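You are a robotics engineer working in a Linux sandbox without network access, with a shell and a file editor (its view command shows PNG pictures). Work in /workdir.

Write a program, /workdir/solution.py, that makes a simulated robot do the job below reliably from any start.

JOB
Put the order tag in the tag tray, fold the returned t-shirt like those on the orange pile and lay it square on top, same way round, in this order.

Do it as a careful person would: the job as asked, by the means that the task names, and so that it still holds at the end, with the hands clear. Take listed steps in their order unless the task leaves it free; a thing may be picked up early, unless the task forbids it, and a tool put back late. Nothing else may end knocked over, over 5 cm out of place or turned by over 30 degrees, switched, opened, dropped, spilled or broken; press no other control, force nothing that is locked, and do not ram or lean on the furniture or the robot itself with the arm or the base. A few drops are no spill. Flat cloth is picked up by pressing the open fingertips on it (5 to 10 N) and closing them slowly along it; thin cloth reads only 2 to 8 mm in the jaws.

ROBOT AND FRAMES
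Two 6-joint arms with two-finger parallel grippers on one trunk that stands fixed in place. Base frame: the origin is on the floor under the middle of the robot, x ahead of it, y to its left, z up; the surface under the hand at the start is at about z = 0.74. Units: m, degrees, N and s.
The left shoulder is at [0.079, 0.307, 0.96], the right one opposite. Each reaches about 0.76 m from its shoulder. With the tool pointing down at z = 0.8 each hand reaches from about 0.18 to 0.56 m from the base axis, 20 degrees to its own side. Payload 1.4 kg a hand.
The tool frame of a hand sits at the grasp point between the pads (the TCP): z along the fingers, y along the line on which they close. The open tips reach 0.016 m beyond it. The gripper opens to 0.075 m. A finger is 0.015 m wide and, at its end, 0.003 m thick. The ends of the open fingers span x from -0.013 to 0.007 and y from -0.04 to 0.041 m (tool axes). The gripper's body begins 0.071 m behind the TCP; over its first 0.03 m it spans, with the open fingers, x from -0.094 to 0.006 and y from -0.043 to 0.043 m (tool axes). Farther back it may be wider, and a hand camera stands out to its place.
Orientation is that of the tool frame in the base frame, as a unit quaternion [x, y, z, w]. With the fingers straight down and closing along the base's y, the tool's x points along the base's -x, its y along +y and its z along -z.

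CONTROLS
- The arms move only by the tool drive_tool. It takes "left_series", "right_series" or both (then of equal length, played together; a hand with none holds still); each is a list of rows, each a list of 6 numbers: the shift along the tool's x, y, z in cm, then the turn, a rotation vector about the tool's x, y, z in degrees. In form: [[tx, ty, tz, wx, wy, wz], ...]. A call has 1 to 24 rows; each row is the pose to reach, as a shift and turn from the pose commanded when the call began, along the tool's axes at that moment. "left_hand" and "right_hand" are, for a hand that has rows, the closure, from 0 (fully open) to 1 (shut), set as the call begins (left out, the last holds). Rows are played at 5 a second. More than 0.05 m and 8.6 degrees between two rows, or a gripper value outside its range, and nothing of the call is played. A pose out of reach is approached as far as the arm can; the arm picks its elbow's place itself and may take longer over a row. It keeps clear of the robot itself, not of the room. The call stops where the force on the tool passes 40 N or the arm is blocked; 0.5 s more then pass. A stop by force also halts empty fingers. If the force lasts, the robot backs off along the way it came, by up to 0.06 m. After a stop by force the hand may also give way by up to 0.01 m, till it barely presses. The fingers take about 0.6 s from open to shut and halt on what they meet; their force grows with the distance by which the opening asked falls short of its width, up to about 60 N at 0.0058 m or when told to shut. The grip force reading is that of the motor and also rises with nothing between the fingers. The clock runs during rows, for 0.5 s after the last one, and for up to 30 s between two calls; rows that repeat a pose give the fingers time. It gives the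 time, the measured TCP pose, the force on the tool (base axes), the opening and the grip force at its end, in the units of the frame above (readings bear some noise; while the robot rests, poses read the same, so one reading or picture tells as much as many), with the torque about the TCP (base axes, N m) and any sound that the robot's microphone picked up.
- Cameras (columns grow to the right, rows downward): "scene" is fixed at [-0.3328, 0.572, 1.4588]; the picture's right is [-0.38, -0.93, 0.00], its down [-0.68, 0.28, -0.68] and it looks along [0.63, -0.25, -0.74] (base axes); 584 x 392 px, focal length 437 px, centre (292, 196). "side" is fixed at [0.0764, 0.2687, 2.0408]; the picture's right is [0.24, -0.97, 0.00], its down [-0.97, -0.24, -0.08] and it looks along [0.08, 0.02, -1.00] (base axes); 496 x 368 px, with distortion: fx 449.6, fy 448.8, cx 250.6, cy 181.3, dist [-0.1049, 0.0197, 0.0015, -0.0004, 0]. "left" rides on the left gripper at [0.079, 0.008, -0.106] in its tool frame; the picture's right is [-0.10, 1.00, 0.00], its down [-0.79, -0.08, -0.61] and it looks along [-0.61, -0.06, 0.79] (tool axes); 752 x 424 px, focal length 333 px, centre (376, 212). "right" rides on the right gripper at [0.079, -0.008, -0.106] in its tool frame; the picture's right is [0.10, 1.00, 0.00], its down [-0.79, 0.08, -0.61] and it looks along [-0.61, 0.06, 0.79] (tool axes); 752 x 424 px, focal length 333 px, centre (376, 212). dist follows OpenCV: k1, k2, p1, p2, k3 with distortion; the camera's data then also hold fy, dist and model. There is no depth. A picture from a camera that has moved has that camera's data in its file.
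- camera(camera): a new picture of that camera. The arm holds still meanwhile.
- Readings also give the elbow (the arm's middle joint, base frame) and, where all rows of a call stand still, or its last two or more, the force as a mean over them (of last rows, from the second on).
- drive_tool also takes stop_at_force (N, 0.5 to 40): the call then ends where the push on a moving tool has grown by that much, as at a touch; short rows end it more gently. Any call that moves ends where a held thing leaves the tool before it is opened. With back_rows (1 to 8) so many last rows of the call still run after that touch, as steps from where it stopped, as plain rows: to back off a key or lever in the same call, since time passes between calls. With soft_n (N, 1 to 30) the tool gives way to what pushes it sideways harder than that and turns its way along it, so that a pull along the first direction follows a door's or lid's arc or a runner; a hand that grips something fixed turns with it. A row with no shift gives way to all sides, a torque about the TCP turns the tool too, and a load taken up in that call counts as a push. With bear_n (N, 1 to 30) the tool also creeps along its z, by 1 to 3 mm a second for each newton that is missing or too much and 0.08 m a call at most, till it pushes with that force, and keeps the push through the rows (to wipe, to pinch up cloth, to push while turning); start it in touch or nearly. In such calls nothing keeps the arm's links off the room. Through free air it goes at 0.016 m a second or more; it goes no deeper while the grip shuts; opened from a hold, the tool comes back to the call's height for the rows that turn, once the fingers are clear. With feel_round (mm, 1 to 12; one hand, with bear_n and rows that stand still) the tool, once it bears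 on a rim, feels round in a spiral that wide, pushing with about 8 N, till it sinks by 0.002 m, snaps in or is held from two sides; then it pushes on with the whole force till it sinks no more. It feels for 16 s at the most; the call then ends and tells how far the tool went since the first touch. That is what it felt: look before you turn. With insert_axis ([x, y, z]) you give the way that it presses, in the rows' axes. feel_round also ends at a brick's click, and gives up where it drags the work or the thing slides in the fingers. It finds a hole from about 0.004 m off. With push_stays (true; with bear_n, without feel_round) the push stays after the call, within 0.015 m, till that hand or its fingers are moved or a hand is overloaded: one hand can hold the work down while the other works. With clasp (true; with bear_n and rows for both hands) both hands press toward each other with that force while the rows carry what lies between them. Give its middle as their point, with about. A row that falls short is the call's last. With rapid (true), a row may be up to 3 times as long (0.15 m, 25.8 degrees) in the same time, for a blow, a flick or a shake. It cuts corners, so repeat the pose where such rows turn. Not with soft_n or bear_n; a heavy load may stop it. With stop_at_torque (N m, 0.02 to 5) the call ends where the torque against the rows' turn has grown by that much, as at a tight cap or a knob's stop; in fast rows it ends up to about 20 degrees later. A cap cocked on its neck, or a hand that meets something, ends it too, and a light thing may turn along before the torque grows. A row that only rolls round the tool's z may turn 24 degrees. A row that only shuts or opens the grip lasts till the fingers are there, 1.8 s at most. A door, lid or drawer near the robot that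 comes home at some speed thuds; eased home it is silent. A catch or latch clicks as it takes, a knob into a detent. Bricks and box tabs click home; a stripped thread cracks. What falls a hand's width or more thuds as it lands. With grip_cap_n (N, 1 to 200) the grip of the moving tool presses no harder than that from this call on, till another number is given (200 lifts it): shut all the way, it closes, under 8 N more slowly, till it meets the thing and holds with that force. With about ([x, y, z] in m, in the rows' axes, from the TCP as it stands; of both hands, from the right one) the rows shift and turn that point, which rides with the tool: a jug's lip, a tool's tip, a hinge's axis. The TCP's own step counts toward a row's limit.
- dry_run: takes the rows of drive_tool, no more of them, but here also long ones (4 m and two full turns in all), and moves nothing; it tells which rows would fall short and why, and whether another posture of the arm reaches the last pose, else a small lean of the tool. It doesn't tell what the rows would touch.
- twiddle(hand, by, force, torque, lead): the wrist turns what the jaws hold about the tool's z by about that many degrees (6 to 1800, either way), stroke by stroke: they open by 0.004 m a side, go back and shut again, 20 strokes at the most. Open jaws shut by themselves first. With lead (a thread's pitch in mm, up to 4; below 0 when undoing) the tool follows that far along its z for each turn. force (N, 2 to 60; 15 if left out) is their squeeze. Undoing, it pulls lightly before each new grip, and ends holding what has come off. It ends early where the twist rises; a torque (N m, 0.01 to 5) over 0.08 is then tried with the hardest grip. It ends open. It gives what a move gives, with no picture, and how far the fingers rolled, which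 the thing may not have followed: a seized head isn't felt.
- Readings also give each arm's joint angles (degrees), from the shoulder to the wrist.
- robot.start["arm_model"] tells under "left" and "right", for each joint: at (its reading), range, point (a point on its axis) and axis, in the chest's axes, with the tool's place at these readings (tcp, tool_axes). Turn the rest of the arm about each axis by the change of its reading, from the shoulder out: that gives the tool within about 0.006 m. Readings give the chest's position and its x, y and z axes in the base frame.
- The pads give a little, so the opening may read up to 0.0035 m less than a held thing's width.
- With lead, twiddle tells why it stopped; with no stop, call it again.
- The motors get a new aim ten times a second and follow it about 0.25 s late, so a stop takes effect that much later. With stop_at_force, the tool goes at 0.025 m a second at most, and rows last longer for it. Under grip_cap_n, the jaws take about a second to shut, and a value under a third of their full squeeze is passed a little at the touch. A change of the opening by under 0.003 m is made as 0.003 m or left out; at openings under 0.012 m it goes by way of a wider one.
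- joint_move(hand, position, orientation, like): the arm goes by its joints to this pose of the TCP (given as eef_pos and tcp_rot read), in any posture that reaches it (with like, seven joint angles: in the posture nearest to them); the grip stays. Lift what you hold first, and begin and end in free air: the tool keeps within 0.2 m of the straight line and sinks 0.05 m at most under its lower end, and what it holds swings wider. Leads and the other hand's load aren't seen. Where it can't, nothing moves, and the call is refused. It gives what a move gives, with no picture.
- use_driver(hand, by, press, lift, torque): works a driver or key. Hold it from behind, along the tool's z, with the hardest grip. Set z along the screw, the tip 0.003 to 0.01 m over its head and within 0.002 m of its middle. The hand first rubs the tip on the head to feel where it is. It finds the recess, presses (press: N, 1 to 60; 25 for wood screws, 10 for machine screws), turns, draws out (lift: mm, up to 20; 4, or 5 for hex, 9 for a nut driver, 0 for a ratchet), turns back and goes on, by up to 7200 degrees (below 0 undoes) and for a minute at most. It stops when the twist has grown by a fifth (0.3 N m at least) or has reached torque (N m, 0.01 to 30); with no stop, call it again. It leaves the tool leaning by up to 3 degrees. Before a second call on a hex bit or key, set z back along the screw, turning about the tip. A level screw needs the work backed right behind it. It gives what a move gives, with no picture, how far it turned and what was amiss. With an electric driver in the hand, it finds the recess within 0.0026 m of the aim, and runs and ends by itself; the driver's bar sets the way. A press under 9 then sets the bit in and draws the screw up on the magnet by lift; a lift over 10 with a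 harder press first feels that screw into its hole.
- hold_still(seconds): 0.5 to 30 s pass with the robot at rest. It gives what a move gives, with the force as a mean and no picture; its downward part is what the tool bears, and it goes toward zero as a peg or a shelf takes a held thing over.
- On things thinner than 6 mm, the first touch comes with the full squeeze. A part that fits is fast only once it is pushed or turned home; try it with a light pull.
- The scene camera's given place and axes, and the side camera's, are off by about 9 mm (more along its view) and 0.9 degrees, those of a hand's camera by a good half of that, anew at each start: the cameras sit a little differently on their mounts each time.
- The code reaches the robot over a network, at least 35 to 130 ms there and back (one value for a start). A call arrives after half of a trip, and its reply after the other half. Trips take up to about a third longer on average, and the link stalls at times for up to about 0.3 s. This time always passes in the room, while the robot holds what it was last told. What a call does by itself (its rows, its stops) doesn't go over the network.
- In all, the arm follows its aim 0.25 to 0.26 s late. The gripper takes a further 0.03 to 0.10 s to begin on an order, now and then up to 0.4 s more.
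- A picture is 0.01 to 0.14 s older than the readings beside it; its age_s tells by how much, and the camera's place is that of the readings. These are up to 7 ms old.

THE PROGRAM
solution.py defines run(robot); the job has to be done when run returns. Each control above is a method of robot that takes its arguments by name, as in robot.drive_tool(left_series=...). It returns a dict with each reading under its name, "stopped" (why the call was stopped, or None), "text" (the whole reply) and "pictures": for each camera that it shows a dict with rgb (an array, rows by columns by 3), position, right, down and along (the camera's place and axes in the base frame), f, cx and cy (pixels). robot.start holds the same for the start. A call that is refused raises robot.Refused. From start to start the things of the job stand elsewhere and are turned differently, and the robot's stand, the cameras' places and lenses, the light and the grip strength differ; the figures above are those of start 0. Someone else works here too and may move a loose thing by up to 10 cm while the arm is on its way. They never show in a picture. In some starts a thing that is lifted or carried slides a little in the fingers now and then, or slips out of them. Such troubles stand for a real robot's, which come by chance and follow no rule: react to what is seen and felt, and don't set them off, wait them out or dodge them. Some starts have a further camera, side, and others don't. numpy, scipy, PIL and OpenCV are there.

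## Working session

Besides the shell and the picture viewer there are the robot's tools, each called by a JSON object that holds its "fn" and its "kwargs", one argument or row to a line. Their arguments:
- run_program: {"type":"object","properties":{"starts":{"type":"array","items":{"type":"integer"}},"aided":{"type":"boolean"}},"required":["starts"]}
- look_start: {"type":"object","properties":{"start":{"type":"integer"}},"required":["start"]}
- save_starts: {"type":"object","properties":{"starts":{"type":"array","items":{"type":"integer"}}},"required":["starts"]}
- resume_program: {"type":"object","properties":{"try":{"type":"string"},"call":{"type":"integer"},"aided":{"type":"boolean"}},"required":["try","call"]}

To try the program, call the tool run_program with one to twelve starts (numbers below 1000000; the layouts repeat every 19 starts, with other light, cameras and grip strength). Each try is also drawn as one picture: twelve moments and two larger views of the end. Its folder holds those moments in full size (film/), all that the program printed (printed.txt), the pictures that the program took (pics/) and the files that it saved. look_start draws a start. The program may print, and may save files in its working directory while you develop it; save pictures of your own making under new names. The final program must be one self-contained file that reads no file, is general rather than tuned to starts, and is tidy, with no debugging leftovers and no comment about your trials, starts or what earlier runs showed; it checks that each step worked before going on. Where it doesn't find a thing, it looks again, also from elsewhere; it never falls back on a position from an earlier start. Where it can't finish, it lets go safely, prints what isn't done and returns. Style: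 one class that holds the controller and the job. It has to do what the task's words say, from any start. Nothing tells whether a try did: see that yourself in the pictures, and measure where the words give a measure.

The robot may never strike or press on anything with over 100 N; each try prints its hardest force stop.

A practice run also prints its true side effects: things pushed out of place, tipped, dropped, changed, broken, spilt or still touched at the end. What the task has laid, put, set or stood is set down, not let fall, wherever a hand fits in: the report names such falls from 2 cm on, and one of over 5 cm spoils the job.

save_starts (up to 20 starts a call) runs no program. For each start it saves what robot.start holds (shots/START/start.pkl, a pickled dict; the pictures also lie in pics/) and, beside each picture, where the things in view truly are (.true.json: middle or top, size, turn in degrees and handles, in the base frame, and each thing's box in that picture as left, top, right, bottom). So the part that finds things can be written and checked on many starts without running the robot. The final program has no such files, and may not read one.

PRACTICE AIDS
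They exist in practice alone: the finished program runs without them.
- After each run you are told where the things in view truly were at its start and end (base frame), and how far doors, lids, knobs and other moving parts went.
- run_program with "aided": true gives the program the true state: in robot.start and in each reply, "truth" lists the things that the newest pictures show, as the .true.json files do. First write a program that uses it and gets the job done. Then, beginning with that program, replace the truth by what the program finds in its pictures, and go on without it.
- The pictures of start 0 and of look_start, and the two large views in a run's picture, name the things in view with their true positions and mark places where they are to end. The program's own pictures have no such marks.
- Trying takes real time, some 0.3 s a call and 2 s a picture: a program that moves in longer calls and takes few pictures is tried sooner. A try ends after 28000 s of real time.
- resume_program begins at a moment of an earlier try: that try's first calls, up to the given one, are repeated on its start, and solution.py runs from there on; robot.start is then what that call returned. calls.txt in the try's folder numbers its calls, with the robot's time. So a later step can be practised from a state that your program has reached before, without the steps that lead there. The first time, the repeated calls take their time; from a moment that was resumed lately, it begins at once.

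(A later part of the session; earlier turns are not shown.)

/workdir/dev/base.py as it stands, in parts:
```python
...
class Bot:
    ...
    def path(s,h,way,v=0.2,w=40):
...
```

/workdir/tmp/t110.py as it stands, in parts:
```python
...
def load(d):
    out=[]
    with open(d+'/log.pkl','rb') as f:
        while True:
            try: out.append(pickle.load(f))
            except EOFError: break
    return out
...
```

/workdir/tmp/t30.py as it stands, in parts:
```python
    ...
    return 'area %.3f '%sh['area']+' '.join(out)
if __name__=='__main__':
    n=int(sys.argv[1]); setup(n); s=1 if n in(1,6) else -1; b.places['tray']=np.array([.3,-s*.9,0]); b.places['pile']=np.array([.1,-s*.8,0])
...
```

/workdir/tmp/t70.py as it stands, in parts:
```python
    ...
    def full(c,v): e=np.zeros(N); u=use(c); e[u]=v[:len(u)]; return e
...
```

View /workdir/tmp/m.png

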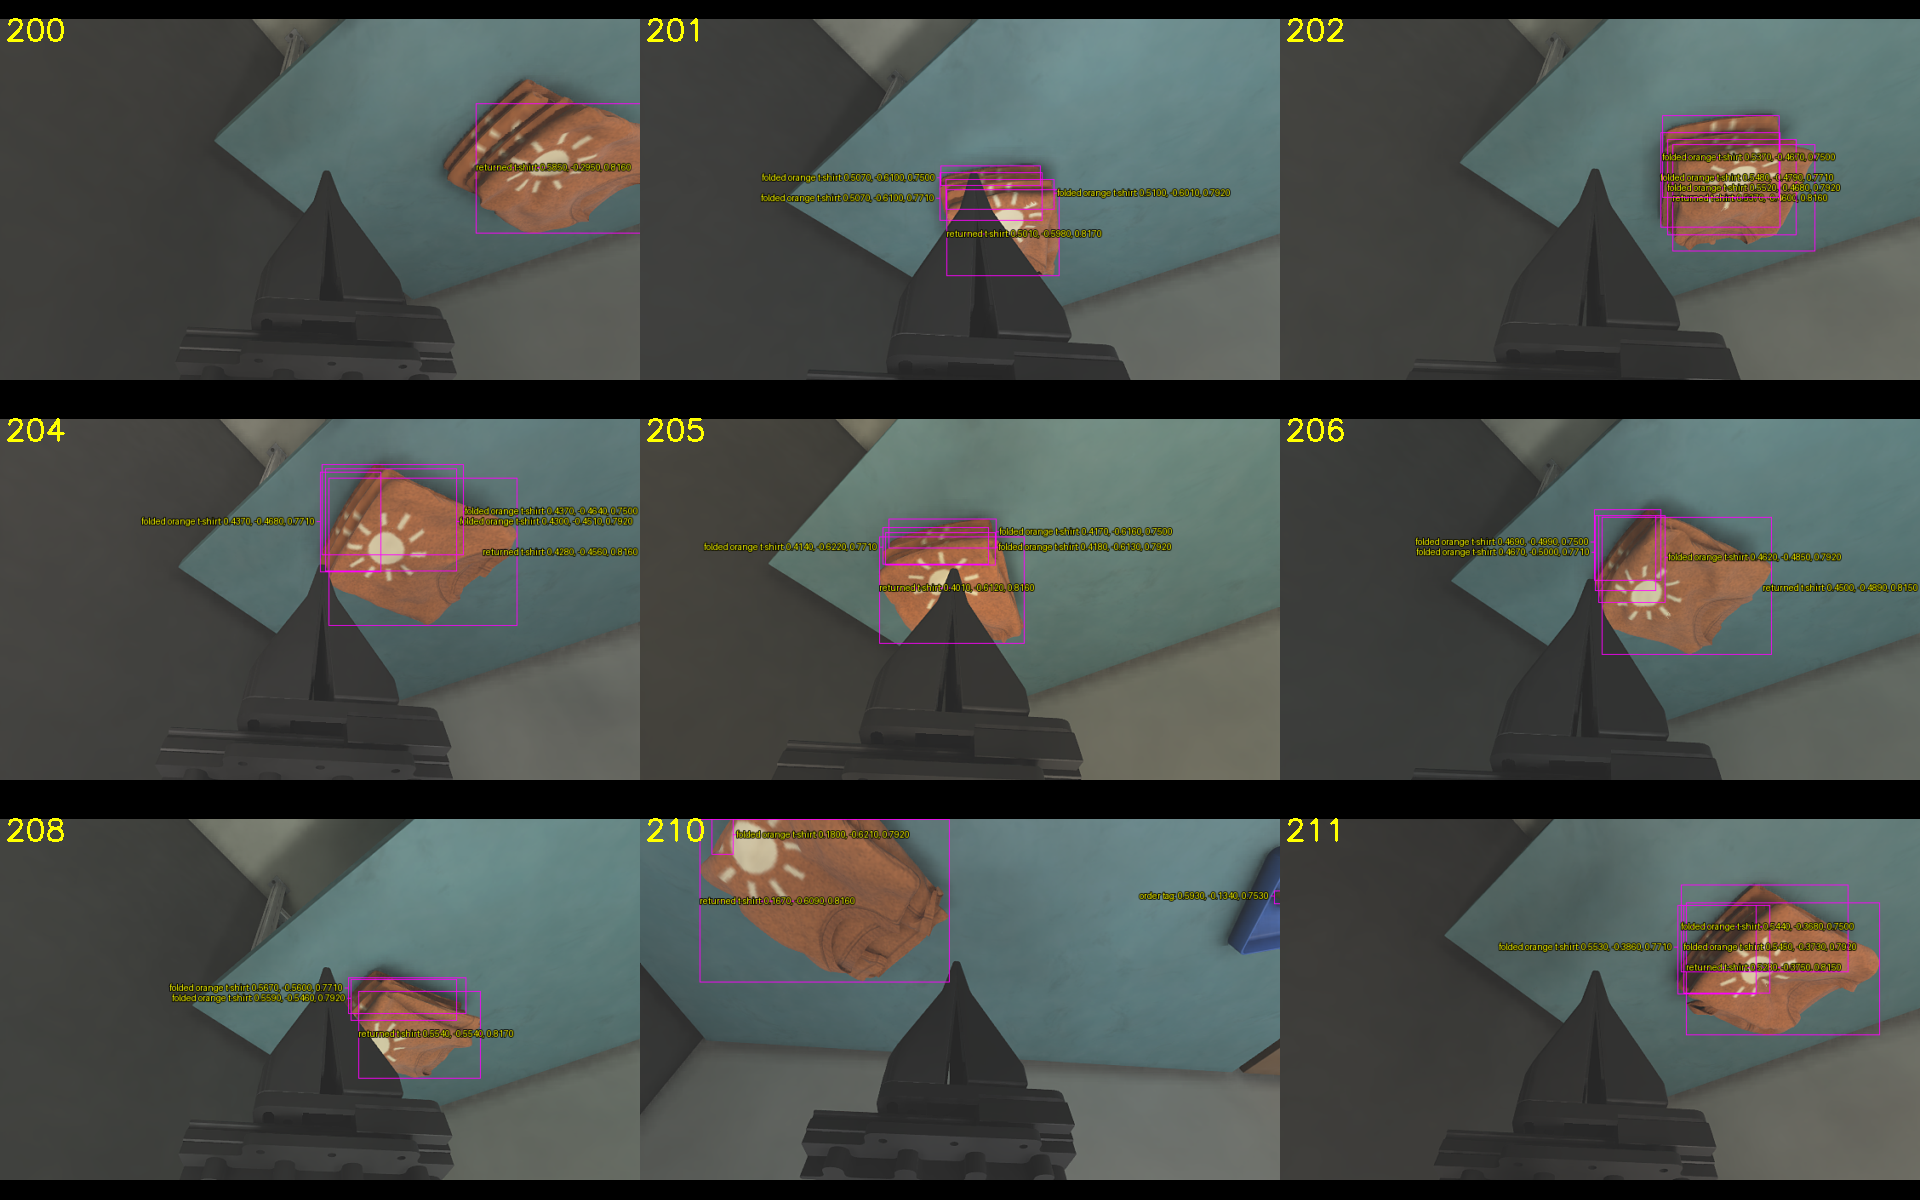

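```bash
cd /workdir; sed -n 1,300p src/d_cloth.py
```

```text
    # -------------------------------------------------------- seeing the t-shirt

    def clearance(self, points, things=('tray', 'pile')):
        """How far points are from things."""
        return np.minimum.reduce([np.ones(np.shape(points)[:-1]), *(self.outside(box, points) for box in self.obstacles(things))])

    def room(self, points, things=('tray', 'pile')):
        """How far points are from the table's edge and from things."""
        return np.minimum(-self.outside(self.table, points), self.clearance(points, things))

    def chart(self, views, height=0.005):
        """The t-shirt from above: cells that some picture shows as cloth and none as table."""
        grid = self.grid((-0.1, -0.9), (1.0, 0.8), CELL)
        seen = []
        for view in views:
            labels = view['labels'].copy()
            for thing in ('tray', 'pile'):
                corners = self.solid(thing, self.places[thing])
                corners[:, :2] += 0.12 * (corners[:, :2] - self.places[thing][:2])
                pixels = self.pixels_of(view, corners)
                if np.abs(pixels).max() < 5000:
                    hidden = cv2.fillConvexPoly(np.zeros_like(labels), cv2.convexHull(pixels.astype(np.int32)), 1)
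                    labels[(hidden > 0) & (labels != TABLE)] = OTHER
            seen.append(self.sample(view, labels, grid, height))
        seen = np.array(seen)
        votes, bare = ((seen == CLOTH) | (seen == PRINT)).sum(axis=0), seen == TABLE
        # A view that alone shows much table where the others show cloth is misplaced.
        strays = (bare & (bare.sum(axis=0) == 1) & (votes >= 3)).sum(axis=(1, 2)) * CELL ** 2
        trusted = (strays < 0.003) | (strays < strays.max())
        cloth = (votes > 0) & ~bare[trusted].any(axis=0)
        cloth = self.morph(cloth & (self.outside(self.table, grid) < 0.002), cv2.MORPH_OPEN, 3)
        outlines = self.outlines(self.morph(cloth, cv2.MORPH_CLOSE, 5))
        if not outlines or max(map(cv2.contourArea, outlines)) * CELL ** 2 < 0.003:
            return None
        outline = max(outlines, key=cv2.contourArea)
        mask = cv2.fillPoly(np.zeros(cloth.shape, np.uint8), [outline], 1) > 0
        printed = self.morph(mask, cv2.MORPH_ERODE, 3) & ((seen == PRINT).sum(axis=0) > 0.5 * (seen == CLOTH).sum(axis=0))
        return {'grid': grid, 'mask': mask, 'points': grid[mask], 'print': grid[printed], 'views': views,
                'outline': grid[outline[:, 1], outline[:, 0]], 'middle': grid[mask].mean(axis=0),
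                'area': mask.sum() * CELL ** 2, 'height': height}

    def watch(self, middle, height=0.005):
        """Look at the t-shirt, thought to lie round a place, from several sides."""
        for attempt in range(3):
            views = []
            for hand in HANDS:
                if self.radius(hand, middle) < 0.75 or attempt:
                    for swing, distance in ((-12, 0.36), (12, 0.2)) if hand == 'left' else ((12, 0.36), (-12, 0.2)):
                        views.append(self.peek(hand, self.lookout(hand, middle, swing * (1 + 2 * attempt), distance)))
                self.rest([hand])
            shirt = self.chart(views + [self.shoot(camera) for camera in self.fixed_cameras], height)
            if shirt and (attempt or np.linalg.norm(shirt['middle'] - middle) < 0.2):
                return shirt
            middle = shirt['middle'] if shirt else middle
        raise RuntimeError('the t-shirt is not to be seen')

    @staticmethod
    def tip(shirt, spot):
        """A point of the outline, with the way into the cloth and the share of cloth round it."""
        near = shirt['points'][np.linalg.norm(shirt['points'] - spot, axis=1) < 0.04]
        inward = near.mean(axis=0) - spot
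        return {'at': spot, 'inward': inward / np.linalg.norm(inward), 'cover': len(near) * CELL ** 2 / (np.pi * 0.04 ** 2)}

    def tips(self, shirt):
        """The corners of the outline, sharpest first."""
        found = []
        for tip in sorted((self.tip(shirt, spot) for spot in shirt['outline'][::2]), key=lambda tip: tip['cover']):
            if tip['cover'] < 0.4 and all(np.linalg.norm(tip['at'] - other['at']) > 0.06 for other in found):
                found.append(tip)
        return found

    def edge_near(self, shirt, spot):
        """The point of the cloth's edge that is nearest to a spot, and the way into the cloth there."""
        outline = shirt['outline']
        index = np.linalg.norm(outline - spot, axis=1).argmin()
        piece = outline[np.arange(index - 6, index + 7) % len(outline)]
        middle = piece.mean(axis=0)
        along, inward = np.linalg.svd(piece - middle)[2]
        near = shirt['points'][np.linalg.norm(shirt['points'] - middle, axis=1) < 0.02]
        return middle + along * (along @ (outline[index] - middle)), inward * np.sign(inward @ (near.mean(axis=0) - middle))

    @staticmethod
    def beyond(polygon, points):
        """How far points lie outside a polygon; negative within it."""
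        edges = np.roll(polygon, -1, axis=0) - polygon
        spans = np.asarray(points)[..., None, :] - polygon
        shares = np.clip((spans * edges).sum(axis=-1) / (edges ** 2).sum(axis=-1), 0, 1)
        distances = np.linalg.norm(spans - shares[..., None] * edges, axis=-1).min(axis=-1)
        angles = np.degrees(np.arctan2(spans[..., 1], spans[..., 0]))
        winding = ShirtFolder.wrap(np.roll(angles, -1, axis=-1) - angles).sum(axis=-1)
        return np.where(np.abs(winding) > 180, -distances, distances)

    def fit(self, shirt, polygon, place):
        """The place (x, y, turn), near a given one, at which a pattern's outline best agrees with the cloth's."""
        outline = self.thinned(shirt['outline'], 250)
        terms = [(np.arange(3), lambda place: 1000 * self.beyond(polygon, self.to_local(place, outline)), 0.05)]
        return self.adjust(place, np.array([0.02, 0.02, 5]), terms, np.geomspace(15, 5, 6))

    @staticmethod
    def sun_on(shirt):
        """Where the print is, if most of it shows; else None."""
        return np.median(shirt['print'], axis=0) if len(shirt['print']) * CELL ** 2 > 0.002 else None

    def recognise(self, shirt):
        """The place of the hem's middle and the way to the collar, for cloth that lies more or less open."""
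        step, centre = 4 * CELL, np.array([0.21, 0.0])
        window = self.grid((-0.4, -0.4), (0.405, 0.405), step) + centre
        body = self.beyond(BODY, window) / step
        whole = np.minimum(self.beyond(SHIRT, window) / step, body)
        # Cloth counts for a place within the pattern and against it outside, most of all near the hem's edges.
        worth = np.select([whole > 0, body > 0, window[..., 0] > 0.25], [np.maximum(0.5 - 0.8 * whole, -2), 0.6, 0.7], 1.0)
        worth = (worth - 2 * body * np.exp(-body ** 2 / 4) * (window[..., 0] < 0.18)).astype(np.float32)
        cloth = cv2.resize(shirt['mask'].astype(np.float32), None, fx=0.25, fy=0.25, interpolation=cv2.INTER_AREA)
        spots, sun = shirt['grid'][0, 0] + step * (self.grid((0, 0), cloth.shape, 1) + 0.375), self.sun_on(shirt)
        best = (-np.inf, None)
        for turn in range(0, 360, 6):
            turned = cv2.warpAffine(worth, cv2.getRotationMatrix2D((40, 40), turn, 1), worth.shape,
                                    borderMode=cv2.BORDER_REPLICATE)
            score = cv2.filter2D(cloth, -1, turned, borderType=cv2.BORDER_CONSTANT)
            if sun is not None:
                misses = np.linalg.norm(spots + self.to_base((0, 0, turn), SHIRT_SUN - centre) - sun, axis=-1)
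                score = score + 150 / (1 + (misses / 0.03) ** 2)
            if score.max() > best[0]:
                best = score.max(), np.r_[self.to_base((*spots.reshape(-1, 2)[score.argmax()], turn), -centre), turn]
        return best[1]

    def corners(self, shirt, place):
        """The tips that stand for the hem's ends and the sleeves, in turn round the cloth, each with a cost for doubt."""
        local, found = self.to_local(place, shirt['outline']), []
        for side, part in ((-1, 'hem'), (-1, 'sleeve'), (1, 'sleeve'), (1, 'hem')):
            corner, outward, slack = ((0.0, 0.155), (-1.0, 1.0), 0.025) if part == 'hem' else ((0.31, 0.21), (0.3, 1.0), 0.045)
            index = (local * [1, side] @ outward).argmax()
            doubt = max(0.0, np.linalg.norm(local[index] * [1, side] - corner) / slack - 1)
            found.append({**self.tip(shirt, shirt['outline'][index]), 'part': part, 'doubt': 0.6 * doubt})
        return found

    def realign(self, hand, shirt, spot):
        """How far from its charted place a hand's camera, close by, sees the cloth's edge round a spot."""
        view = self.shoot(hand)
        table = self.morph(self.morph(view['labels'] == TABLE, cv2.MORPH_OPEN, 3), cv2.MORPH_DILATE, 11)
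        edge = np.vstack(self.outlines(self.morph(view['labels'] == CLOTH, cv2.MORPH_OPEN, 5)) + [np.zeros((0, 2), int)])
        rays = self.rays_of(view, edge[table[edge[:, 1], edge[:, 0]]])
        rays = self.thinned(rays[np.linalg.norm(self.on_plane(view, rays, shirt['height']) - spot, axis=1) < 0.1], 80)
        if len(rays) < 20:
            return np.zeros(2)
        # An edge that faces the camera shows its foot, one that faces away its top.
        points = np.array([self.on_plane(view, rays, height) for height in (0.003, shirt['height'] + 0.002)])
        outline = shirt['outline'][::3]
        terms = [(np.arange(2), lambda shift: 1000 * self.beyond(outline, points - shift).min(axis=0), 2 / len(rays))]
        return self.adjust(np.zeros(2), np.full(2, 0.004), terms, np.geomspace(25, 5, 6))

    # ------------------------------------------------------------ handling cloth

    def reach_margin(self, hand, points):
        """Roughly how far within a hand's reach points at the table's height lie."""
        radius = self.radius(hand, points)
        return np.minimum.reduce([PINCH_REACH - radius, radius - 0.18,
                                  self.outside(MOUNTING_PLATE, points) - 0.075 - 0.35 * np.maximum(radius - 0.45, 0)])

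    def pinch_margin(self, hand, points):
        return np.minimum.reduce([self.reach_margin(hand, points), -self.outside(self.table, points) - 0.01,
                                  self.clearance(points) - 0.045])

    def pinch_choices(self, hand, spot, heading):
        """All poses with level fingertips at a spot, best first, each with a cost for leaning and for its heading."""
        if self.room(spot, ['pile']) < 0.008 or self.clearance(spot, ['tray']) < 0.04:
            return []
        azimuth, choices = self.azimuth(hand, spot), []
        for swing, tilt in itertools.product(range(-105, 106, 15), range(-28, 45, 8)):
            axes = self.attitude(azimuth + swing, tilt)
            pose = self.point(spot, 0) - FINGER_TIP * axes[:, 2], axes
            if all(self.reaches(hand, pose[0] + rise * UP, axes) for rise in (-0.004, 0.04)):
                choices.append((abs(self.wrap(azimuth + swing - heading, 180)) + abs(tilt) + 0.1 * abs(swing), pose))
        return sorted(choices, key=lambda choice: choice[0])

    def best_ways(self, choices):
        """Of each hand's ways, given with their costs, the cheapest that leave the arms room; or None."""
        if not all(choices.values()):
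            return None
        if len(choices) == 1:
            return {hand: min(choice, key=lambda option: option[0])[1] for hand, choice in choices.items()}
        left, right = (np.array([[self.balls(hand, pose) for pose in way] for _, way in choices[hand]]) for hand in HANDS)
        gaps = np.array([(np.linalg.norm(balls[:, :, None, :3] - right[:, :, None, :, :3], axis=-1)
                          - balls[:, :, None, 3] - right[:, :, None, :, 3]).min(axis=(1, 2, 3)) for balls in left])
        costs = np.add.outer(*([cost for cost, _ in choices[hand]] for hand in HANDS))
        best = np.unravel_index((costs - 4000 * np.minimum(gaps, 0.04) + 1e4 * (gaps < ARMS_GAP)).argmin(), gaps.shape)
        return {hand: choices[hand][index][1] for hand, index in zip(HANDS, best)} if gaps[best] >= ARMS_GAP else None

    def holding_at(self, hand, tip, axes):
        """The pose with the fingertips at a point that differs least from these axes, or None."""
        least, best = np.inf, None
        for roll in sorted(range(-60, 61, 15), key=abs):
            pose = abs(roll) < least and (tip, axes @ self.turn(2, roll))
            for _ in range(2):
                pose = pose and self.lean(hand, tip - FINGER_TIP * pose[1][:, 2], pose[1])
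            if pose and self.angle_between(pose[1], axes) < least - 3:
                least, best = self.angle_between(pose[1], axes), pose
        return best

    def plan_hold(self, tips, turns, heading):
        """Ways that pinch at each hand's first point and lead the tips through the others, turned as asked; or None."""
        choices = {}
        for hand, points in tips.items():
            choices[hand] = []
            for cost, first in self.pinch_choices(hand, points[0][:2], heading)[:40]:
                way, strain = [first], []
                for tip, turn in zip(points[1:], turns[1:]):
                    way.append(self.holding_at(hand, tip, turn @ first[1]))
                    if way[-1] is None or self.angle_between(way[-1][1], way[-2][1]) > 75:
                        break
                    strain.append(self.angle_between(way[-1][1], turn @ first[1]))
                else:
                    choices[hand].append((cost + np.mean(strain) + strain[-1], way))
        return self.best_ways(choices)

    def shifted(self, hand, pose, shift):
        """A pose moved by a level shift, and leaned if it then has to."""
        return self.lean(hand, pose[0] + np.r_[shift, 0], pose[1]) or pose

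    def hover(self, poses, opening):
        """Take empty hands to poses near each other, one after the other; whether they got there."""
        if len(poses) == 1:
            self.travel(*next(iter(poses.items())), 0.1, opening)
            return True
        second, height = max(itertools.product(HANDS, (0.06, 0.1, 0.16)), key=lambda option: self.gap_on_way(
            option[0], self.way_over(option[0], poses[option[0]], option[1]), poses[self.other(option[0])]))
        self.travel(self.other(second), poses[self.other(second)], 0.1, opening)
        return self.move({second: self.way_over(second, poses[second], height)}, 0.4, opening)

    def touch_down(self, aims, force):
        """Come down on what lies under the fingertips and bear on it; False if something higher is in the way."""
        if not self.move({hand: [(position + 0.014 * UP, axes)] for hand, (position, axes) in aims.items()}, 0.12, lag=0.022):
            return False
        self.move({hand: [self.correct(hand, (position + 0.005 * UP, axes))] for hand, (position, axes) in aims.items()}, 0.1)
        light = list(aims)
        for _ in range(4):
            self.move({hand: [self.aimed(hand)] * 3 for hand in light}, bear_n=force)
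            light = [hand for hand in light if self.reading[hand + '_wrist_force'][2] < 4]
            if not light:
                break
        return True

    def close_on_cloth(self, aims, force):
        """Bear on the cloth and shut the fingers; False if they do not get down to it."""
        self.holding.update(dict.fromkeys(aims, True))
        touched = self.touch_down(aims, force)
        if touched:
            self.set_jaws(aims, 0.0, bear_n=force, grip_cap_n=60)
        return touched

    def pinch(self, poses, shirt, opening=0.04, tries=3):
        """Pinch the cloth at a pose for each hand, farther in with each try; or None if one got none.
        It gives each hand's correction of the chart, and how far in from its aim it took hold."""
        if not self.hover({hand: self.lean(hand, position + 0.05 * UP, axes) for hand, (position, axes) in poses.items()}, opening):
            return None
        shifts, grips = {hand: self.realign(hand, shirt, position[:2]) for hand, (position, _) in poses.items()}, {}
        if max(map(np.linalg.norm, shifts.values())) > 0.035:
            return None
        for attempt in range(tries):
            aims = {}
            for hand, (position, axes) in poses.items():
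                inset = 0.007 * attempt * self.direction(self.bearing(shirt['middle'] - position[:2]))
                # On a stretched arm, leaning fingers slide forward as they bear down, so they start a little short.
                short = np.interp(self.radius(hand, position), (0.35, 0.6), (0.0, 0.016)) * axes[:2, 2]
                aims[hand] = self.shifted(hand, (position, axes), shifts[hand] + inset - short)
                grips[hand] = shifts[hand], inset
            if not self.close_on_cloth(aims, 6 + attempt):
                break
            poses = {hand: pose for hand, pose in poses.items() if self.grip_width(hand) < 0.0009}
            if not poses:
                return grips
            self.move({hand: [(aims[hand][0] + 0.025 * UP, aims[hand][1])] for hand in poses}, 0.12)
            self.set_jaws(poses, opening + 0.007 * (attempt + 1))
        return None

    def has_cloth(self, hand):
        return self.grip_width(hand) > 0.00025

    def let_go(self, hands, stroke=None, opening=0.025):
        """Open the fingers, stroke the pinched end flat if asked to, and draw them up till they shut on nothing."""
        self.set_jaws(hands, opening)
        if stroke:
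            self.move(stroke, 0.1)
        self.holding.update(dict.fromkeys(hands, False))
        low = {hand: self.aimed(hand) for hand in hands}
        for attempt in range(1, 4):
            self.raise_hands(low, 0.07)
            self.set_jaws(low, 0.0)
            low = {hand: pose for hand, pose in low.items() if self.has_cloth(hand)}
            if not low:
                return
            self.move({hand: [pose] for hand, pose in low.items()}, 0.1)
            self.set_jaws(low, 0.05)
            self.move({hand: [self.leaned(hand, position - 0.03 * attempt * axes[:, 2], axes)]
                       for hand, (position, axes) in low.items()}, 0.1)
        self.raise_hands(low, 0.07)

    def set_down(self):
        """Lower whatever the hands hold, hanging cloth on a free part of the table, and let go."""
```

```bash
cd /workdir; sed -n 300,564p src/d_cloth.py; cat src/e_fold.py
```

```text
        """Lower whatever the hands hold, hanging cloth on a free part of the table, and let go."""
        full = [hand for hand in HANDS if self.holding[hand] and self.has_cloth(hand)]
        hands = [hand for hand in full if self.aimed(hand)[0][2] > TABLE_Z + 0.16]
        for _ in range(3):
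            if hands and self.arms_gap({hand: self.aimed(hand) for hand in HANDS}) < 0.04:
                self.step_apart()
        if len(hands) == 2:
            width = np.clip(self.hands_apart(), 0.22, 0.3)
            self.lay_out(width, self.plan_lay(width, 0.2, 0.12), 0.2)
        elif hands:
            hand = hands[0]
            self.let_go([self.other(hand)])
            self.rest([self.other(hand)])
            self.trail(hand, [])
        else:
            for hand in full:
                position, axes = self.aimed(hand)
                self.move({hand: [(self.point(position, min(position[2] - TABLE_Z, 0.025)), axes)]}, 0.1, stop_at_force=10)
        if any(self.holding.values()):
            self.let_go([hand for hand in HANDS if self.holding[hand]], opening=0.06)

    def pair(self, middle, facing, width, height):
        """Poses of both hands side by side, on a line across the direction that they face."""
        poses = {}
        for hand, side in zip(HANDS, (0.5, -0.5)):
            spot = np.asarray(middle) + side * width * self.direction(facing + 90)
            roll = np.clip(0.7 * self.wrap(facing - self.azimuth(hand, spot)), -50, 50)
            # Close together, the hands lean so that the wrists keep apart.
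            poses[hand] = self.stance(hand, self.point(spot, height), roll, np.interp(width, (0.14, 0.21), (32, 0)))
        return poses

    def move_pair(self, steps, **options):
        poses = [pose for pose in (self.pair(*step) for step in steps) if all(pose.values())]
        return bool(poses) and self.move({hand: [pose[hand] for pose in poses] for hand in HANDS}, **options)

    # ----------------------------------------------------------------- spreading

    def hands_apart(self):
        return np.linalg.norm(self.actual('left')[0] - self.actual('right')[0])

    def hanging_place(self):
        """Where the hands hold the cloth up: ahead of the robot, well over the table."""
        spots = np.c_[np.full(41, 0.44), np.linspace(-0.2, 0.2, 41)]
        return spots[(np.minimum(self.room(spots), 0.16) - 0.1 * np.abs(spots[:, 1])).argmax()]

    def plan_lift(self, poses, centre):
        """Waypoints that raise two pinches and turn them square to the robot without the arms' meeting; or None."""
        left, right = (poses[hand][0][:2] for hand in HANDS)
        middle, facing = (left + right) / 2, self.wrap(self.bearing(left - right) - 90)
        width, high, best = max(0.22, np.linalg.norm(left - right) - 0.02), self.hanging_place(), (ARMS_GAP, None)
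        for turns, heights in (((0.8, 0.45), (0.22, 0.38)), ((0.6, 0.25), (0.14, 0.3)), ((0.55, 0.1), (0.07, 0.15))):
            steps = [self.pair((middle + centre) / 2, turns[0] * facing, width, heights[0]),
                     self.pair((centre + high) / 2, turns[1] * facing, width, heights[1]),
                     self.pair(high, 0.0, width, HANG_HEIGHT)]
            ways = {hand: [(position, axes), self.lean(hand, position + 0.04 * UP, axes),
                           *(step[hand] for step in steps if all(step.values()))] for hand, (position, axes) in poses.items()}
            gap = all(steps[-1].values()) and min(self.least_gap(ways), 0.04)
            if gap > best[0]:
                best = gap, {hand: way[1:] for hand, way in ways.items()}
        return best[1]

    def lift_and_stretch(self, ways):
        """Raise both pinches, part them till the cloth is taut and shake it; the taut width, or None if it slipped."""
        high, width = self.hanging_place(), np.linalg.norm(ways['left'][-1][0] - ways['right'][-1][0])
        if not self.move(ways):
            return None
        while width - self.hands_apart() < 0.015:
            width += 0.035
            if width > 0.6 or not self.move_pair([(high, 0.0, width, HANG_HEIGHT)]):
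                return None
        width = self.hands_apart() - 0.012
        shaken = self.move_pair([(high, 0.0, width, HANG_HEIGHT - dip) for dip in (0, 0.09, 0, 0.09, 0, 0)], speed=0.6)
        return width if shaken and all(map(self.has_cloth, HANDS)) else None

    def best_lay(self, facings, rate):
        """The best rating of a lay and its end (x, y, facing); rate gets a function from the lay's frame to the base's."""
        ends = self.grid((0.1, -0.5), (0.72, 0.5), 0.01).reshape(-1, 2)
        scores = np.array([rate(lambda ahead, across: ends + self.to_base((0, 0, facing), (ahead, across)), facing)
                           - 1e-4 * abs(facing) for facing in facings])
        facing, end = np.unravel_index(scores.argmax(), scores.shape)
        return scores.max(), np.array([*ends[end], facings[facing]])

    def plan_lay(self, width, depth, margin=0.02, hem=None):
        """Where the hands end that lay cloth ahead of them, or behind them, so that its far tips can be pinched next;
        or the hem's ends, if the hem hangs from a hand."""
        covered = [(ahead, across * (0.02 + (width + ahead / depth * (0.33 - width)) / 2))
                   for ahead in np.linspace(0, depth, 5) for across in np.linspace(-1, 1, 7)]
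        if hem is None:
            wanted = [(hand, depth - 0.01, side * 0.135) for hand, side in SIDES.items()]
            covered += [(-0.035, across) for across in (-0.1, 0.1)]
        else:
            across = SIDES[hem] * (width / 2 - 0.01)
            wanted = [(hem, max(depth - 0.04, 0), across), (self.other(hem), min(depth + 0.04, 0), across)]
            covered += [(share * depth, -SIDES[hem] * (width / 2 + 0.08)) for share in (0.25, 0.5, 0.75)]

        def rate(at, facing):
            room = np.minimum.reduce([self.room(at(*spot)) for spot in covered])
            ends = {hand: at(0, side * width / 2) for hand, side in SIDES.items()}
            inside = np.minimum(*(-self.outside(self.table, end) - margin for end in ends.values()))
            reach = np.minimum.reduce([part for hand, side in SIDES.items() for part in (
                self.reach_margin(hand, ends[hand]) + 0.02 * (depth < 0),
                HIGH_REACH - self.radius(hand, at(depth, side * width / 2)))])
            onward = np.minimum(*(self.pinch_margin(hand, at(ahead, across)) for hand, ahead, across in wanted))
            return (np.minimum(room, 0.03) + 5 * np.minimum(room + 0.025, 0) + np.minimum(inside, 0.0) + 8 * np.minimum(reach, 0.0)
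                    + 0.5 * np.minimum(onward, 0.04) + 2 * np.minimum(onward, 0.0) + 0.1 * np.minimum(room, onward)
                    + 5e-4 * SIDES.get(hem, 0) * facing)
        return self.best_lay(np.arange(-30.0, 31.0, 5.0), rate)[1]

    def plan_final_lay(self, things=('tray', 'pile')):
        """A rating of the best lay for folding, by the hem and with the collar towards the robot, and its end."""
        def rate(at, _):
            def least(measure, alongs, acrosses):
                return np.minimum.reduce([measure(at(-along, across)) for along in alongs for across in acrosses])

            def inside(points):
                return -self.outside(self.table, points)

            def within(reach, along, across):
                return np.minimum(*(reach - self.radius(hand, at(-along, side * across)) for hand, side in SIDES.items()))

            def clear(points):
                return self.clearance(points, things)
            body = least(clear, np.linspace(-0.02, 0.38, 6), np.linspace(-0.157, 0.157, 5)) - 0.045
            sleeves = (0.23, 0.31), (-0.22, 0.22)
            lying = np.minimum(least(inside, (0, 0.38), (-0.09, 0.09)) - 0.015, least(inside, (0.32,), (0,)) - 0.07)
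            near = least(lambda points: self.outside(MOUNTING_PLATE, points) - 0.05, (0.41,), (-0.075, 0.075))
            # The hands have to reach the hem's ends, the end of the half fold, and the pile before the fold.
            far = np.minimum(within(PINCH_REACH, 0.005, 0.146), within(0.667, -0.035, 0.08))
            needs = np.minimum(far + 0.025, 0) + np.minimum(within(0.545, 0.445, 0.08), 0) + np.minimum(near, 0)
            return (2 * needs + np.minimum(body, 0) + np.minimum(lying, 0) + 0.15 * np.minimum(far, 0.03)
                    + 0.3 * np.minimum(least(clear, *sleeves) - 0.02, 0) + 0.15 * np.minimum(least(inside, *sleeves) - 0.02, 0)
                    + 0.1 * np.minimum(np.minimum(near, lying), 0.04))
        return self.best_lay(np.arange(-45.0, 46.0, 5.0), rate)

    @staticmethod
    def descent(run, length):
        """Distances from the end and heights by which a hand lays down cloth that hangs from it."""
        return [(run, length + 0.02), *np.linspace((run - 0.012, min(run, length) - 0.01), (0.025, 0.028), 6), (0.0, 0.02)]

    def lay_out(self, width, end, depth):
        """Lay the hanging cloth so that it ends ahead of the hands by a depth, or behind them if that is negative."""
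        way, length = np.sign(depth) * self.direction(end[2]), abs(depth)
        run = max([run for run in np.arange(0.1, length + 0.02, 0.01)
                   if all(pose for height in (length + 0.02, HANG_HEIGHT - 0.04)
                          for pose in self.pair(end[:2] + (run + 0.01) * way, end[2], width, height).values())], default=0.1)
        if not self.move_pair([(end[:2] + run * way, end[2], width, HANG_HEIGHT - 0.04)], speed=0.15):
            return False
        self.call('hold_still', seconds=1.0)
        if not self.move_pair([(end[:2] + along * way, end[2], width, height) for along, height in self.descent(run, length)],
                              speed=0.18):
            return False
        self.let_go(HANDS, {hand: [self.shifted(hand, self.aimed(hand), -0.025 * way)] for hand in HANDS})
        return True

    def holds(self, shirt, place, tried):
        """Ways to hold the t-shirt by two tips, most promising first: the tips, the kind of hold and how to lay it."""
        options = [(5 - 3 * min(np.linalg.norm(left['at'] - right['at']), 0.3) + left['cover'] + right['cover'],
                    (left, right), 'any') for left, right in itertools.permutations(self.tips(shirt), 2)]
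        corners = self.corners(shirt, place) if shirt['area'] > HEAP_AREA else []
        face_up = self.sun_on(shirt) is not None
        for index, step in itertools.product(range(len(corners)), (1, -1)):
            left, right = corners[index], corners[(index + step) % 4]
            # Taken clockwise, the side that lies on top hangs towards the robot.
            kind = left['part'], right['part'], (step == -1) != face_up
            lays = max(LAYS_LEFT.get(kind, 2.6), 1.6 * face_up)
            again = 2 * (tried[-1:] == [kind]) + 0.1 * tried.count(kind)
            options.append((lays + again + left['doubt'] + right['doubt'], (left, right), kind))
        ranked = []
        for cost, (left, right), kind in options:
            across = self.wrap(self.bearing(left['at'] - right['at']) - 90)
            if abs(across) < 115 and np.linalg.norm(left['at'] - right['at']) > 0.16:
                ranked.append((cost + 0.3 * (across / 90) ** 2 + 0.15 * self.chance.random(), (left, right), across, kind))
        return [option[1:] for option in sorted(ranked, key=lambda option: option[0])]

    def plan_grasp(self, shirt, place, tried):
        """The best hold that the hands can take: its kind, the poses for pinching and the way up; or None."""
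        insets = (0.022, 0.034, 0.046) if self.sun_on(shirt) is None else (0.022, 0.034, 0.046, 0.06, 0.075)
        for tips, across, kind in self.holds(shirt, place, tried):
            choices = {}
            for hand, tip in zip(HANDS, tips):
                spots = (tip['at'] + inset * tip['inward'] for inset in insets)
                choices[hand] = next(filter(None, (self.pinch_choices(hand, spot, 0.5 * across) for spot in spots)), [])
            ways = self.best_ways({hand: [(cost, [pose]) for cost, pose in choice] for hand, choice in choices.items()})
            poses = ways and {hand: way[0] for hand, way in ways.items()}
            lift = poses and self.plan_lift(poses, shirt['middle'])
            if lift:
                return kind, poses, lift
        return None

    def trail(self, hand, way):
        """Lead the hand that holds the cloth along a way, then lay the cloth in a line where both can take its ends."""
        middles = self.grid((0.15, -0.5), (0.65, 0.5), 0.02).reshape(-1, 2)
        best = (-np.inf, None)
        for angle in np.arange(20.0, 161.0, 10.0):
            half = 0.2 * self.direction(angle)
            room = np.minimum.reduce([self.room(middles + share * half) for share in np.linspace(-1, 1, 9)]) - 0.08
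            reach = np.minimum(self.pinch_margin('left', middles + half), self.pinch_margin('right', middles - half))
            score = (np.minimum(room, 0.05) + 3 * np.minimum(room, 0) + 2 * np.minimum(reach, 0.08)
                     - 1e-4 * abs(angle - 90) - 0.05 * np.abs(middles[:, 1]))
            if score.max() > best[0]:
                best = score.max(), (middles[score.argmax()] - half, middles[score.argmax()] + half)
        start, end = best[1] if hand == 'left' else best[1][::-1]
        way = [*way, (start, 0.52), *((end + share * (start - end), 0.025 + 0.45 * share ** 0.9) for share in np.linspace(1, 0, 7))]
        self.move({hand: [pose for pose in (self.stance(hand, self.point(*step)) for step in way) if pose]})
        self.let_go([hand])

    def fetch(self, shirt):
        """Lift the t-shirt with one hand, by a tip if one can be had, and lay it before both."""
        tips = [tip['at'] + 0.022 * tip['inward'] for tip in self.tips(shirt)]
        for spot in [*self.chance.permutation(tips), *self.chance.permutation(shirt['points'])[:100]]:
            hand = self.nearer_hand(spot)
            choices = self.pinch_margin(hand, spot) > 0 and self.pinch_choices(hand, spot, self.azimuth(hand, spot))
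            if choices:
                if self.pinch({hand: choices[0][1]}, shirt):
                    self.trail(hand, [(spot, 0.07), ((spot + shirt['middle']) / 2, 0.25), (shirt['middle'], 0.45)])
                return
        raise RuntimeError('the t-shirt is out of reach')

    def lies_flat(self, shirt, place, tolerance):
        """Whether the t-shirt lies face down with its collar towards the robot and its body spread out."""
        local = self.to_local(place, shirt['outline'])
        body = (local[:, 0] < 0.2) | (np.abs(local[:, 1]) < 0.1)
        pattern = self.grid((0, -0.24), (0.44, 0.24), 0.01)
        on_table = np.mean(self.outside(self.table, self.to_base(place, pattern[self.beyond(SHIRT, pattern) < 0])) < 0)
        return (np.percentile(np.abs(self.beyond(SHIRT, local[body])), 90) < tolerance
                and shirt['area'] > (0.15 - 1.6 * tolerance) * on_table
                and abs(self.wrap(place[2])) > 120 and len(shirt['print']) * CELL ** 2 < 0.0008)

    def shake_out(self, shirt, place, tried):
        """Lift the t-shirt and lay it again, more open than it was; whether that was the lay for folding."""
        grasp = self.plan_grasp(shirt, place, tried)
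        if grasp is None:
            self.fetch(shirt)
            return False
        kind, poses, lift = grasp
        tried.append(kind)
        width = self.pinch(poses, shirt) and self.lift_and_stretch(lift)
        if not width:
            return False
        if kind == ('hem', 'hem', True) and width < 0.335:
            return self.lay_out(width, self.plan_final_lay()[1], -0.42)
        if kind != 'any' and kind[0] != kind[1] and 0.3 < width < 0.42:
            # Held by a side, it is laid face up, so that the hem's ends then come into the proper hands.
            depth = 0.34 if kind[2] else -0.34
            self.lay_out(width, self.plan_lay(width, depth, hem=HANDS[kind.index('hem')]), depth)
        else:
            # Only after a lay by the sleeves, face down, do the far tips matter more than the near ones.
            margin = 0.02 if kind == ('sleeve', 'sleeve', False) else 0.09
            depth = 0.33 if shirt['area'] > HEAP_AREA else 0.25
            width = min(width, LAY_WIDTH)
            self.lay_out(width, self.plan_lay(width, depth, margin), depth)
        return False

    def spread(self, shirt):
        """Lay the t-shirt flat, face down, with its collar towards the robot; its chart and its place."""
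        tried, place = [], self.recognise(shirt)
        for tolerance, _ in zip(np.linspace(0.009, 0.022, MOST_LAYS // 2), self.lays):
            final = self.shake_out(shirt, place, tried)
            if any(self.holding.values()):
                self.set_down()
            shirt = self.watch(self.hanging_place())
            place = self.recognise(shirt)
            if final and self.lies_flat(shirt, self.fit(shirt, SHIRT, place), tolerance):
                return shirt, self.fit(shirt, SHIRT, place)
        raise RuntimeError('the t-shirt is not spread out')

    # ------------------------------------------------------------------- folding

    def plan_fold(self, spots, goals, onward, rest, arch, splay=0.0):
        """Waypoints that turn the cloth over, in an arch from spots to goals, and end with a stroke onward; or None."""
        shares, lifts = np.array([0, 0.04, 0.2, 0.4, 0.6, 0.8, 1]), arch * np.array([0, 0.22, 0.66, 1, 1, 0.6, 0])
        for angle in (45, 20, 0):
            tips = {}
            for hand, spot in spots.items():
                run, low = goals[hand] - spot, rest + angle / 6000
                tips[hand] = [self.point(spot + share * run, lift * np.linalg.norm(run) + share * low)
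                              for share, lift in zip(shares, lifts)]
                tips[hand].append(self.point(goals[hand] + 0.03 * self.direction(onward + SIDES[hand] * splay), low))
            turns = [self.turn(2, onward) @ self.turn(1, share * angle) @ self.turn(2, -onward) for share in (*shares, 1)]
            ways = self.plan_hold(tips, turns, onward + 90)
            if ways:
                return ways
        return None

    def fold_over(self, ways, shirt, opening, tries):
        """Pinch the cloth, turn it over if all its layers are held, and stroke its end flat on letting go."""
        grips = self.pinch({hand: way[0] for hand, way in ways.items()}, shirt, opening, tries)
        held = grips and min(map(self.grip_width, ways)) > 0.0012
        if held:
            for hand, (shift, inset) in grips.items():
                onward = self.direction(self.bearing(ways[hand][-2][0] - ways[hand][0][0]))
                insets = np.linspace(inset, inset - 2 * onward * (onward @ inset), len(ways[hand]))
                ways[hand] = [(position + np.r_[np.clip(shift, -0.008, 0.008) + inset, 0], axes)
                              for (position, axes), inset in zip(ways[hand], insets)]
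            held = self.move({hand: way[1:-1] for hand, way in ways.items()}, 0.15)
        self.let_go(ways, held and {hand: way[-1:] for hand, way in ways.items()}, 0.02)

    def mirrored(self, shirt, place, side, along, inset):
        """The spot to pinch by a side's edge, at a distance from the hem, and where it goes to fold the side in."""
        local = self.to_local(place, shirt['outline'])
        near = local[np.abs(local[:, 0] - along) < 0.006]
        edge, inward = self.edge_near(shirt, self.to_base(place, near[(side * near[:, 1]).argmax()]))
        along, across = self.to_local(place, edge) * [1, side]
        inset += np.clip(0.012 - self.room(edge, ()), 0, 0.014)
        # A long flap pulls its crease inward, a short one springs back.
        crease = FOLD_AT + np.interp(across, (0.12, 0.155, 0.19), (-0.012, 0.001, 0.011))
        return edge + inset * inward, self.to_base(place, (along, side * (2 * crease - across + inset + 0.003)))

    def flaps(self, shirt, place, side, inset):
        """The hem's end and the sleeve, as far as they stick out on a side: for each, the moves that would fold it in."""
        along, across = (self.to_local(place, shirt['points']) * [1, side]).T
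        hem, found = np.percentile(along, 0.5), []
        if across[along < hem + 0.06].max() > FOLD_AT + 0.028:
            found.append([self.mirrored(shirt, place, side, hem + up, inset) for up in (0.025, 0.045, 0.07)])
        along, across = along[along > hem + 0.06], across[along > hem + 0.06]
        if across.max() > FOLD_AT + 0.028:
            widest = along[across > across.max() - 0.03].mean()
            found.append([self.mirrored(shirt, place, side, max(widest - down, hem + 0.03), inset) for down in (0, 0.02, 0.04)])
        return found

    def fold_flaps(self, shirt, flaps, onward, together):
        """Fold in a side's flaps, both at once if that is asked for and the hands reach them; False if they reach none."""
        choices = [dict(zip(hands, (flaps[0][hem], flaps[1][sleeve])))
                   for hem, sleeve in ((0, 0), (1, 0), (0, 1), (1, 1), (2, 0), (1, 2)) for hands in (HANDS, HANDS[::-1])
                   if together and len(flaps) == 2]
        choices = [choice for choice in choices if all(self.radius(hand, move[0]) < 0.66 for hand, move in choice.items())]
        choices += [{hand: move} for flap in flaps for move in flap
                    for hand in sorted(HANDS, key=lambda hand: self.radius(hand, move[0]))]
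        for choice in choices:
            ways = self.plan_fold(*({hand: move[part] for hand, move in choice.items()} for part in (0, 1)),
                                  onward, 0.014, 0.42)
            if ways:
                self.fold_over(ways, shirt, 0.03, 2)
                return True
        return False

    def fold_sides(self, shirt, place):
        """Fold in both sides till only a strip is left; its chart."""
        for side in (1, -1):
            for attempt in itertools.count():
                flaps = self.flaps(shirt, place, side, 0.013 + 0.002 * min(attempt, 3))
                if not flaps:
                    break
                if attempt == 5 or not self.fold_flaps(shirt, flaps, place[2] - 90 * side, attempt == 0):
                    raise RuntimeError('a side of the t-shirt is not folded in')
                shirt = self.watch(shirt['middle'])
            place = self.fit(shirt, ONE_SIDE_IN, place)
        return shirt

    def corner_spots(self, shirt, place, inset, margin):
        """For each hand, a spot near its corner at the folded t-shirt's near end, to which a place's x axis points."""
        local, spots = self.to_local(place, shirt['points']), {}
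        for hand, side in zip(HANDS, (-1, 1)):
            tail = local[local[:, 0] > np.percentile(local[:, 0], 99) - 0.06]
            across = side * (np.percentile(side * tail[:, 1], 97) - margin)
            along = local[np.abs(local[:, 1] - across) < 0.005, 0].max() - inset
            spots[hand] = self.to_base(place, (along, across))
        return spots

    def fold_half(self, shirt, place, attempt):
        """Bring the shoulders over to the hem, taut between both hands; with each attempt they pinch farther in."""
        for ease in (0, 0.006, 0.012, 0.024, 0.036):
            spots = self.corner_spots(shirt, place, 0.021 + 0.002 * attempt + ease, 0.019 + 0.004 * attempt)
            span = 2 * HALF_FOLD_AT + min(ease, 0.012)
            goals = {hand: self.to_base(place, self.to_local(place, spot) * [-1, 1.13] + [span, 0]) for hand, spot in spots.items()}
            ways = self.plan_fold(spots, goals, place[2] + 180, 0.028, 0.22, 15)
            if ways:
                self.fold_over(ways, shirt, 0.03 + 0.003 * attempt, 3)
                return
        raise RuntimeError('the shoulders of the t-shirt are out of reach')

    def fit_box(self, shirt, place, size):
        """The rectangle (x, y, turn, length, width) that agrees best with the folded t-shirt's outline."""
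        outline = self.thinned(shirt['outline'], 250)
        terms = [(np.arange(5), lambda box: 1000 * self.outside(box, outline), 0.05)]
        return self.adjust([*shirt['middle'], place[2], *size[:2]], np.array([0.02, 0.02, 8, 0.03, 0.03]), terms,
                           np.geomspace(40, 6, 10))

    def is_neat(self, shirt, packet):
        """Whether the folded t-shirt is a rectangle of the pile's size, with its print on top where the pile has it."""
        sun, (along, across) = self.sun_on(shirt), self.to_local(packet, shirt['outline']).T
        if sun is None:
            return False
        sun = self.to_local(packet, sun)
        # The collar's two points stand out of any rectangle.
        excess = self.outside(packet, shirt['outline']) - 0.009 * ((along > 0) & (np.abs(across) < 0.08))
        return max(np.abs(packet[3:5] - PACKET[:2]).max() - 0.02, np.percentile(excess, 99) - 0.012,
                   abs(sun[1]) - 0.022, abs(sun[0] - CARRY_SLIP - PILE_SUN[0]) - 0.026) < self.leniency

    def fold(self, shirt, place):
        """Fold the spread t-shirt; its chart, and its rectangle with the collar towards x."""
        shirt = self.fold_sides(shirt, place)
        for attempt in range(4):
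            place = self.fit(shirt, STRIP, place)
            misfit = np.percentile(np.abs(self.beyond(STRIP, self.to_local(place, shirt['outline']))), 80)
            if misfit > 0.02 + self.leniency or shirt['area'] < 0.055:
                break
            self.fold_half(shirt, place, attempt)
            shirt = self.watch(self.to_base(place, (0.08, 0)), 0.012)
            packet = self.fit_box(shirt, (0, 0, self.wrap(place[2] + 180)), PACKET)
            if self.is_neat(shirt, packet):
                return shirt, packet
        raise RuntimeError('the t-shirt is not folded neatly')
```

```bash
cd /workdir; cat > tmp/lays54.py <<'E'
import sys,glob,json,cv2,numpy as np,os
def top(f,G,z):
    c=json.load(open(f[:-4]+'.json')); im=cv2.imread(f)
    d=np.dstack([G,np.full(G.shape[:2],z)])-c['position']
    a=d@np.array(c['along']); u=d@np.array(c['right'])/a*c['f']+c['cx']; v=d@np.array(c['down'])/a*c['f']+c['cy']
    u[a<0]=-1
    return cv2.remap(im,u.astype('f4'),v.astype('f4'),1)
if __name__=='__main__':
    s=sys.argv[1]; F=sorted(glob.glob(f'runs/{sys.argv[2] if len(sys.argv)>2 else "054"}_start{s}/pics/*.png'),key=lambda f:int(os.path.basename(f).split('_')[0]))
    X,Y=np.meshgrid(np.arange(0.85,0.1,-0.0036),np.arange(0.45,-0.45,-0.0036),indexing='ij'); G=np.dstack([X,Y])
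    cam=[os.path.basename(f)[:-4].split('_')[1] for f in F]; T=[]
    for i,f in enumerate(F):
        if cam[i]=='scene' and cam[i-4:i]==['left','left','right','right']:
            a=top(F[i-3],G,.745); b=top(F[i-1],G,.745)
            sa=cv2.cvtColor(a,cv2.COLOR_BGR2HSV); sb=cv2.cvtColor(b,cv2.COLOR_BGR2HSV)
            im=np.where((sa[...,2]>=sb[...,2]-25.)[...,None],a,b)
            T.append(cv2.putText(np.ascontiguousarray(im),os.path.basename(f).split('_')[0],(3,14),0,.5,(0,255,255),1))
    T+=[0*T[0]]*(-len(T)%8)
    cv2.imwrite(f'tmp/l{s}.png',np.vstack([np.hstack(T[i:i+8]) for i in range(0,len(T),8)]))
E
for s in 207 209 208 210 211; do python tmp/lays54.py $s; done
python - <<'E'
import numpy as np
D={200:((0.549,-0.314,-64),(0.585,-0.295),[[0.659,-0.218],[0.659,-0.246],[0.614,-0.315],[0.586,-0.295]],(0.679,-0.241)),
201:((0.51,-0.601,-120),(0.501,-0.598),[[0.626,-0.612],[0.586,-0.645],[0.537,-0.615],[0.505,-0.592]],(0.59,-0.626)),
202:((0.552,-0.468,-123),(0.537,-0.46),[[0.643,-0.493],[0.611,-0.534],[0.519,-0.512],[0.53,-0.464]],(0.613,-0.517)),
204:((0.43,-0.451,-66),(0.428,-0.456),[[0.516,-0.377],[0.524,-0.444],[0.43,-0.49],[0.405,-0.46]],(0.504,-0.398)),
205:((0.418,-0.613,-113),(0.401,-0.612),[[0.519,-0.609],[0.479,-0.685],[0.374,-0.682],[0.371,-0.556]],(0.507,-0.636)),
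206:((0.462,-0.485,-69),(0.45,-0.489),[[0.513,-0.433],[0.566,-0.478],[0.446,-0.524],[0.433,-0.421]],(0.549,-0.459)),
208:((0.559,-0.546,-70),(0.554,-0.554),[[0.62,-0.467],[0.664,-0.525],[0.548,-0.605],[0.507,-0.541]],(0.65,-0.517)),
210:((0.18,-0.621,-95),(0.167,-0.609),[[0.276,-0.534],[0.288,-0.638],[0.126,-0.663],[0.138,-0.523]],(0.253,-0.638)),
211:((0.545,-0.373,-65),(0.528,-0.375),[[0.602,-0.301],[0.628,-0.363],[0.519,-0.501],[0.496,-0.356]],(0.636,-0.331))}
for s,(p,m,c,n) in D.items():
    a=np.radians(p[2]+90);R=np.array([[np.cos(a),np.sin(a)],[-np.sin(a),np.cos(a)]]);f=lambda q:np.round((np.array(q)-p[:2])@R.T,3).tolist()
    print(s,'mid',f(m),'neck',f(n),'corners',f(c))
E
```

```text
200 mid [0.041, 0.001] neck [0.149, 0.009] corners [[0.141, 0.038], [0.129, 0.013], [0.058, -0.029], [0.042, 0.001]]
201 mid [-0.009, -0.002] neck [0.082, 0.018] corners [[0.106, 0.048], [0.088, -0.0], [0.03, 0.001], [-0.009, 0.005]]
202 mid [-0.017, -0.001] neck [0.078, -0.008] corners [[0.09, 0.029], [0.085, -0.023], [-0.004, -0.055], [-0.021, -0.009]]
204 mid [-0.004, -0.004] neck [0.089, 0.018] corners [[0.109, 0.033], [0.089, -0.032], [-0.016, -0.036], [-0.026, 0.002]]
205 mid [-0.016, -0.006] neck [0.091, 0.014] corners [[0.091, 0.043], [0.084, -0.042], [-0.014, -0.081], [-0.066, 0.034]]
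206 mid [-0.013, 0.001] neck [0.091, -0.007] corners [[0.066, 0.03], [0.1, -0.031], [-0.029, -0.031], [-0.004, 0.07]]
208 mid [-0.007, -0.006] neck [0.095, -0.004] corners [[0.084, 0.053], [0.106, -0.016], [-0.031, -0.052], [-0.047, 0.022]]
210 mid [-0.014, 0.011] neck [0.074, -0.011] corners [[0.088, 0.095], [0.109, -0.008], [-0.05, -0.047], [-0.05, 0.094]]
211 mid [-0.016, 0.005] neck [0.1, -0.0] corners [[0.082, 0.041], [0.079, -0.026], [-0.078, -0.105], [-0.037, 0.036]]
```

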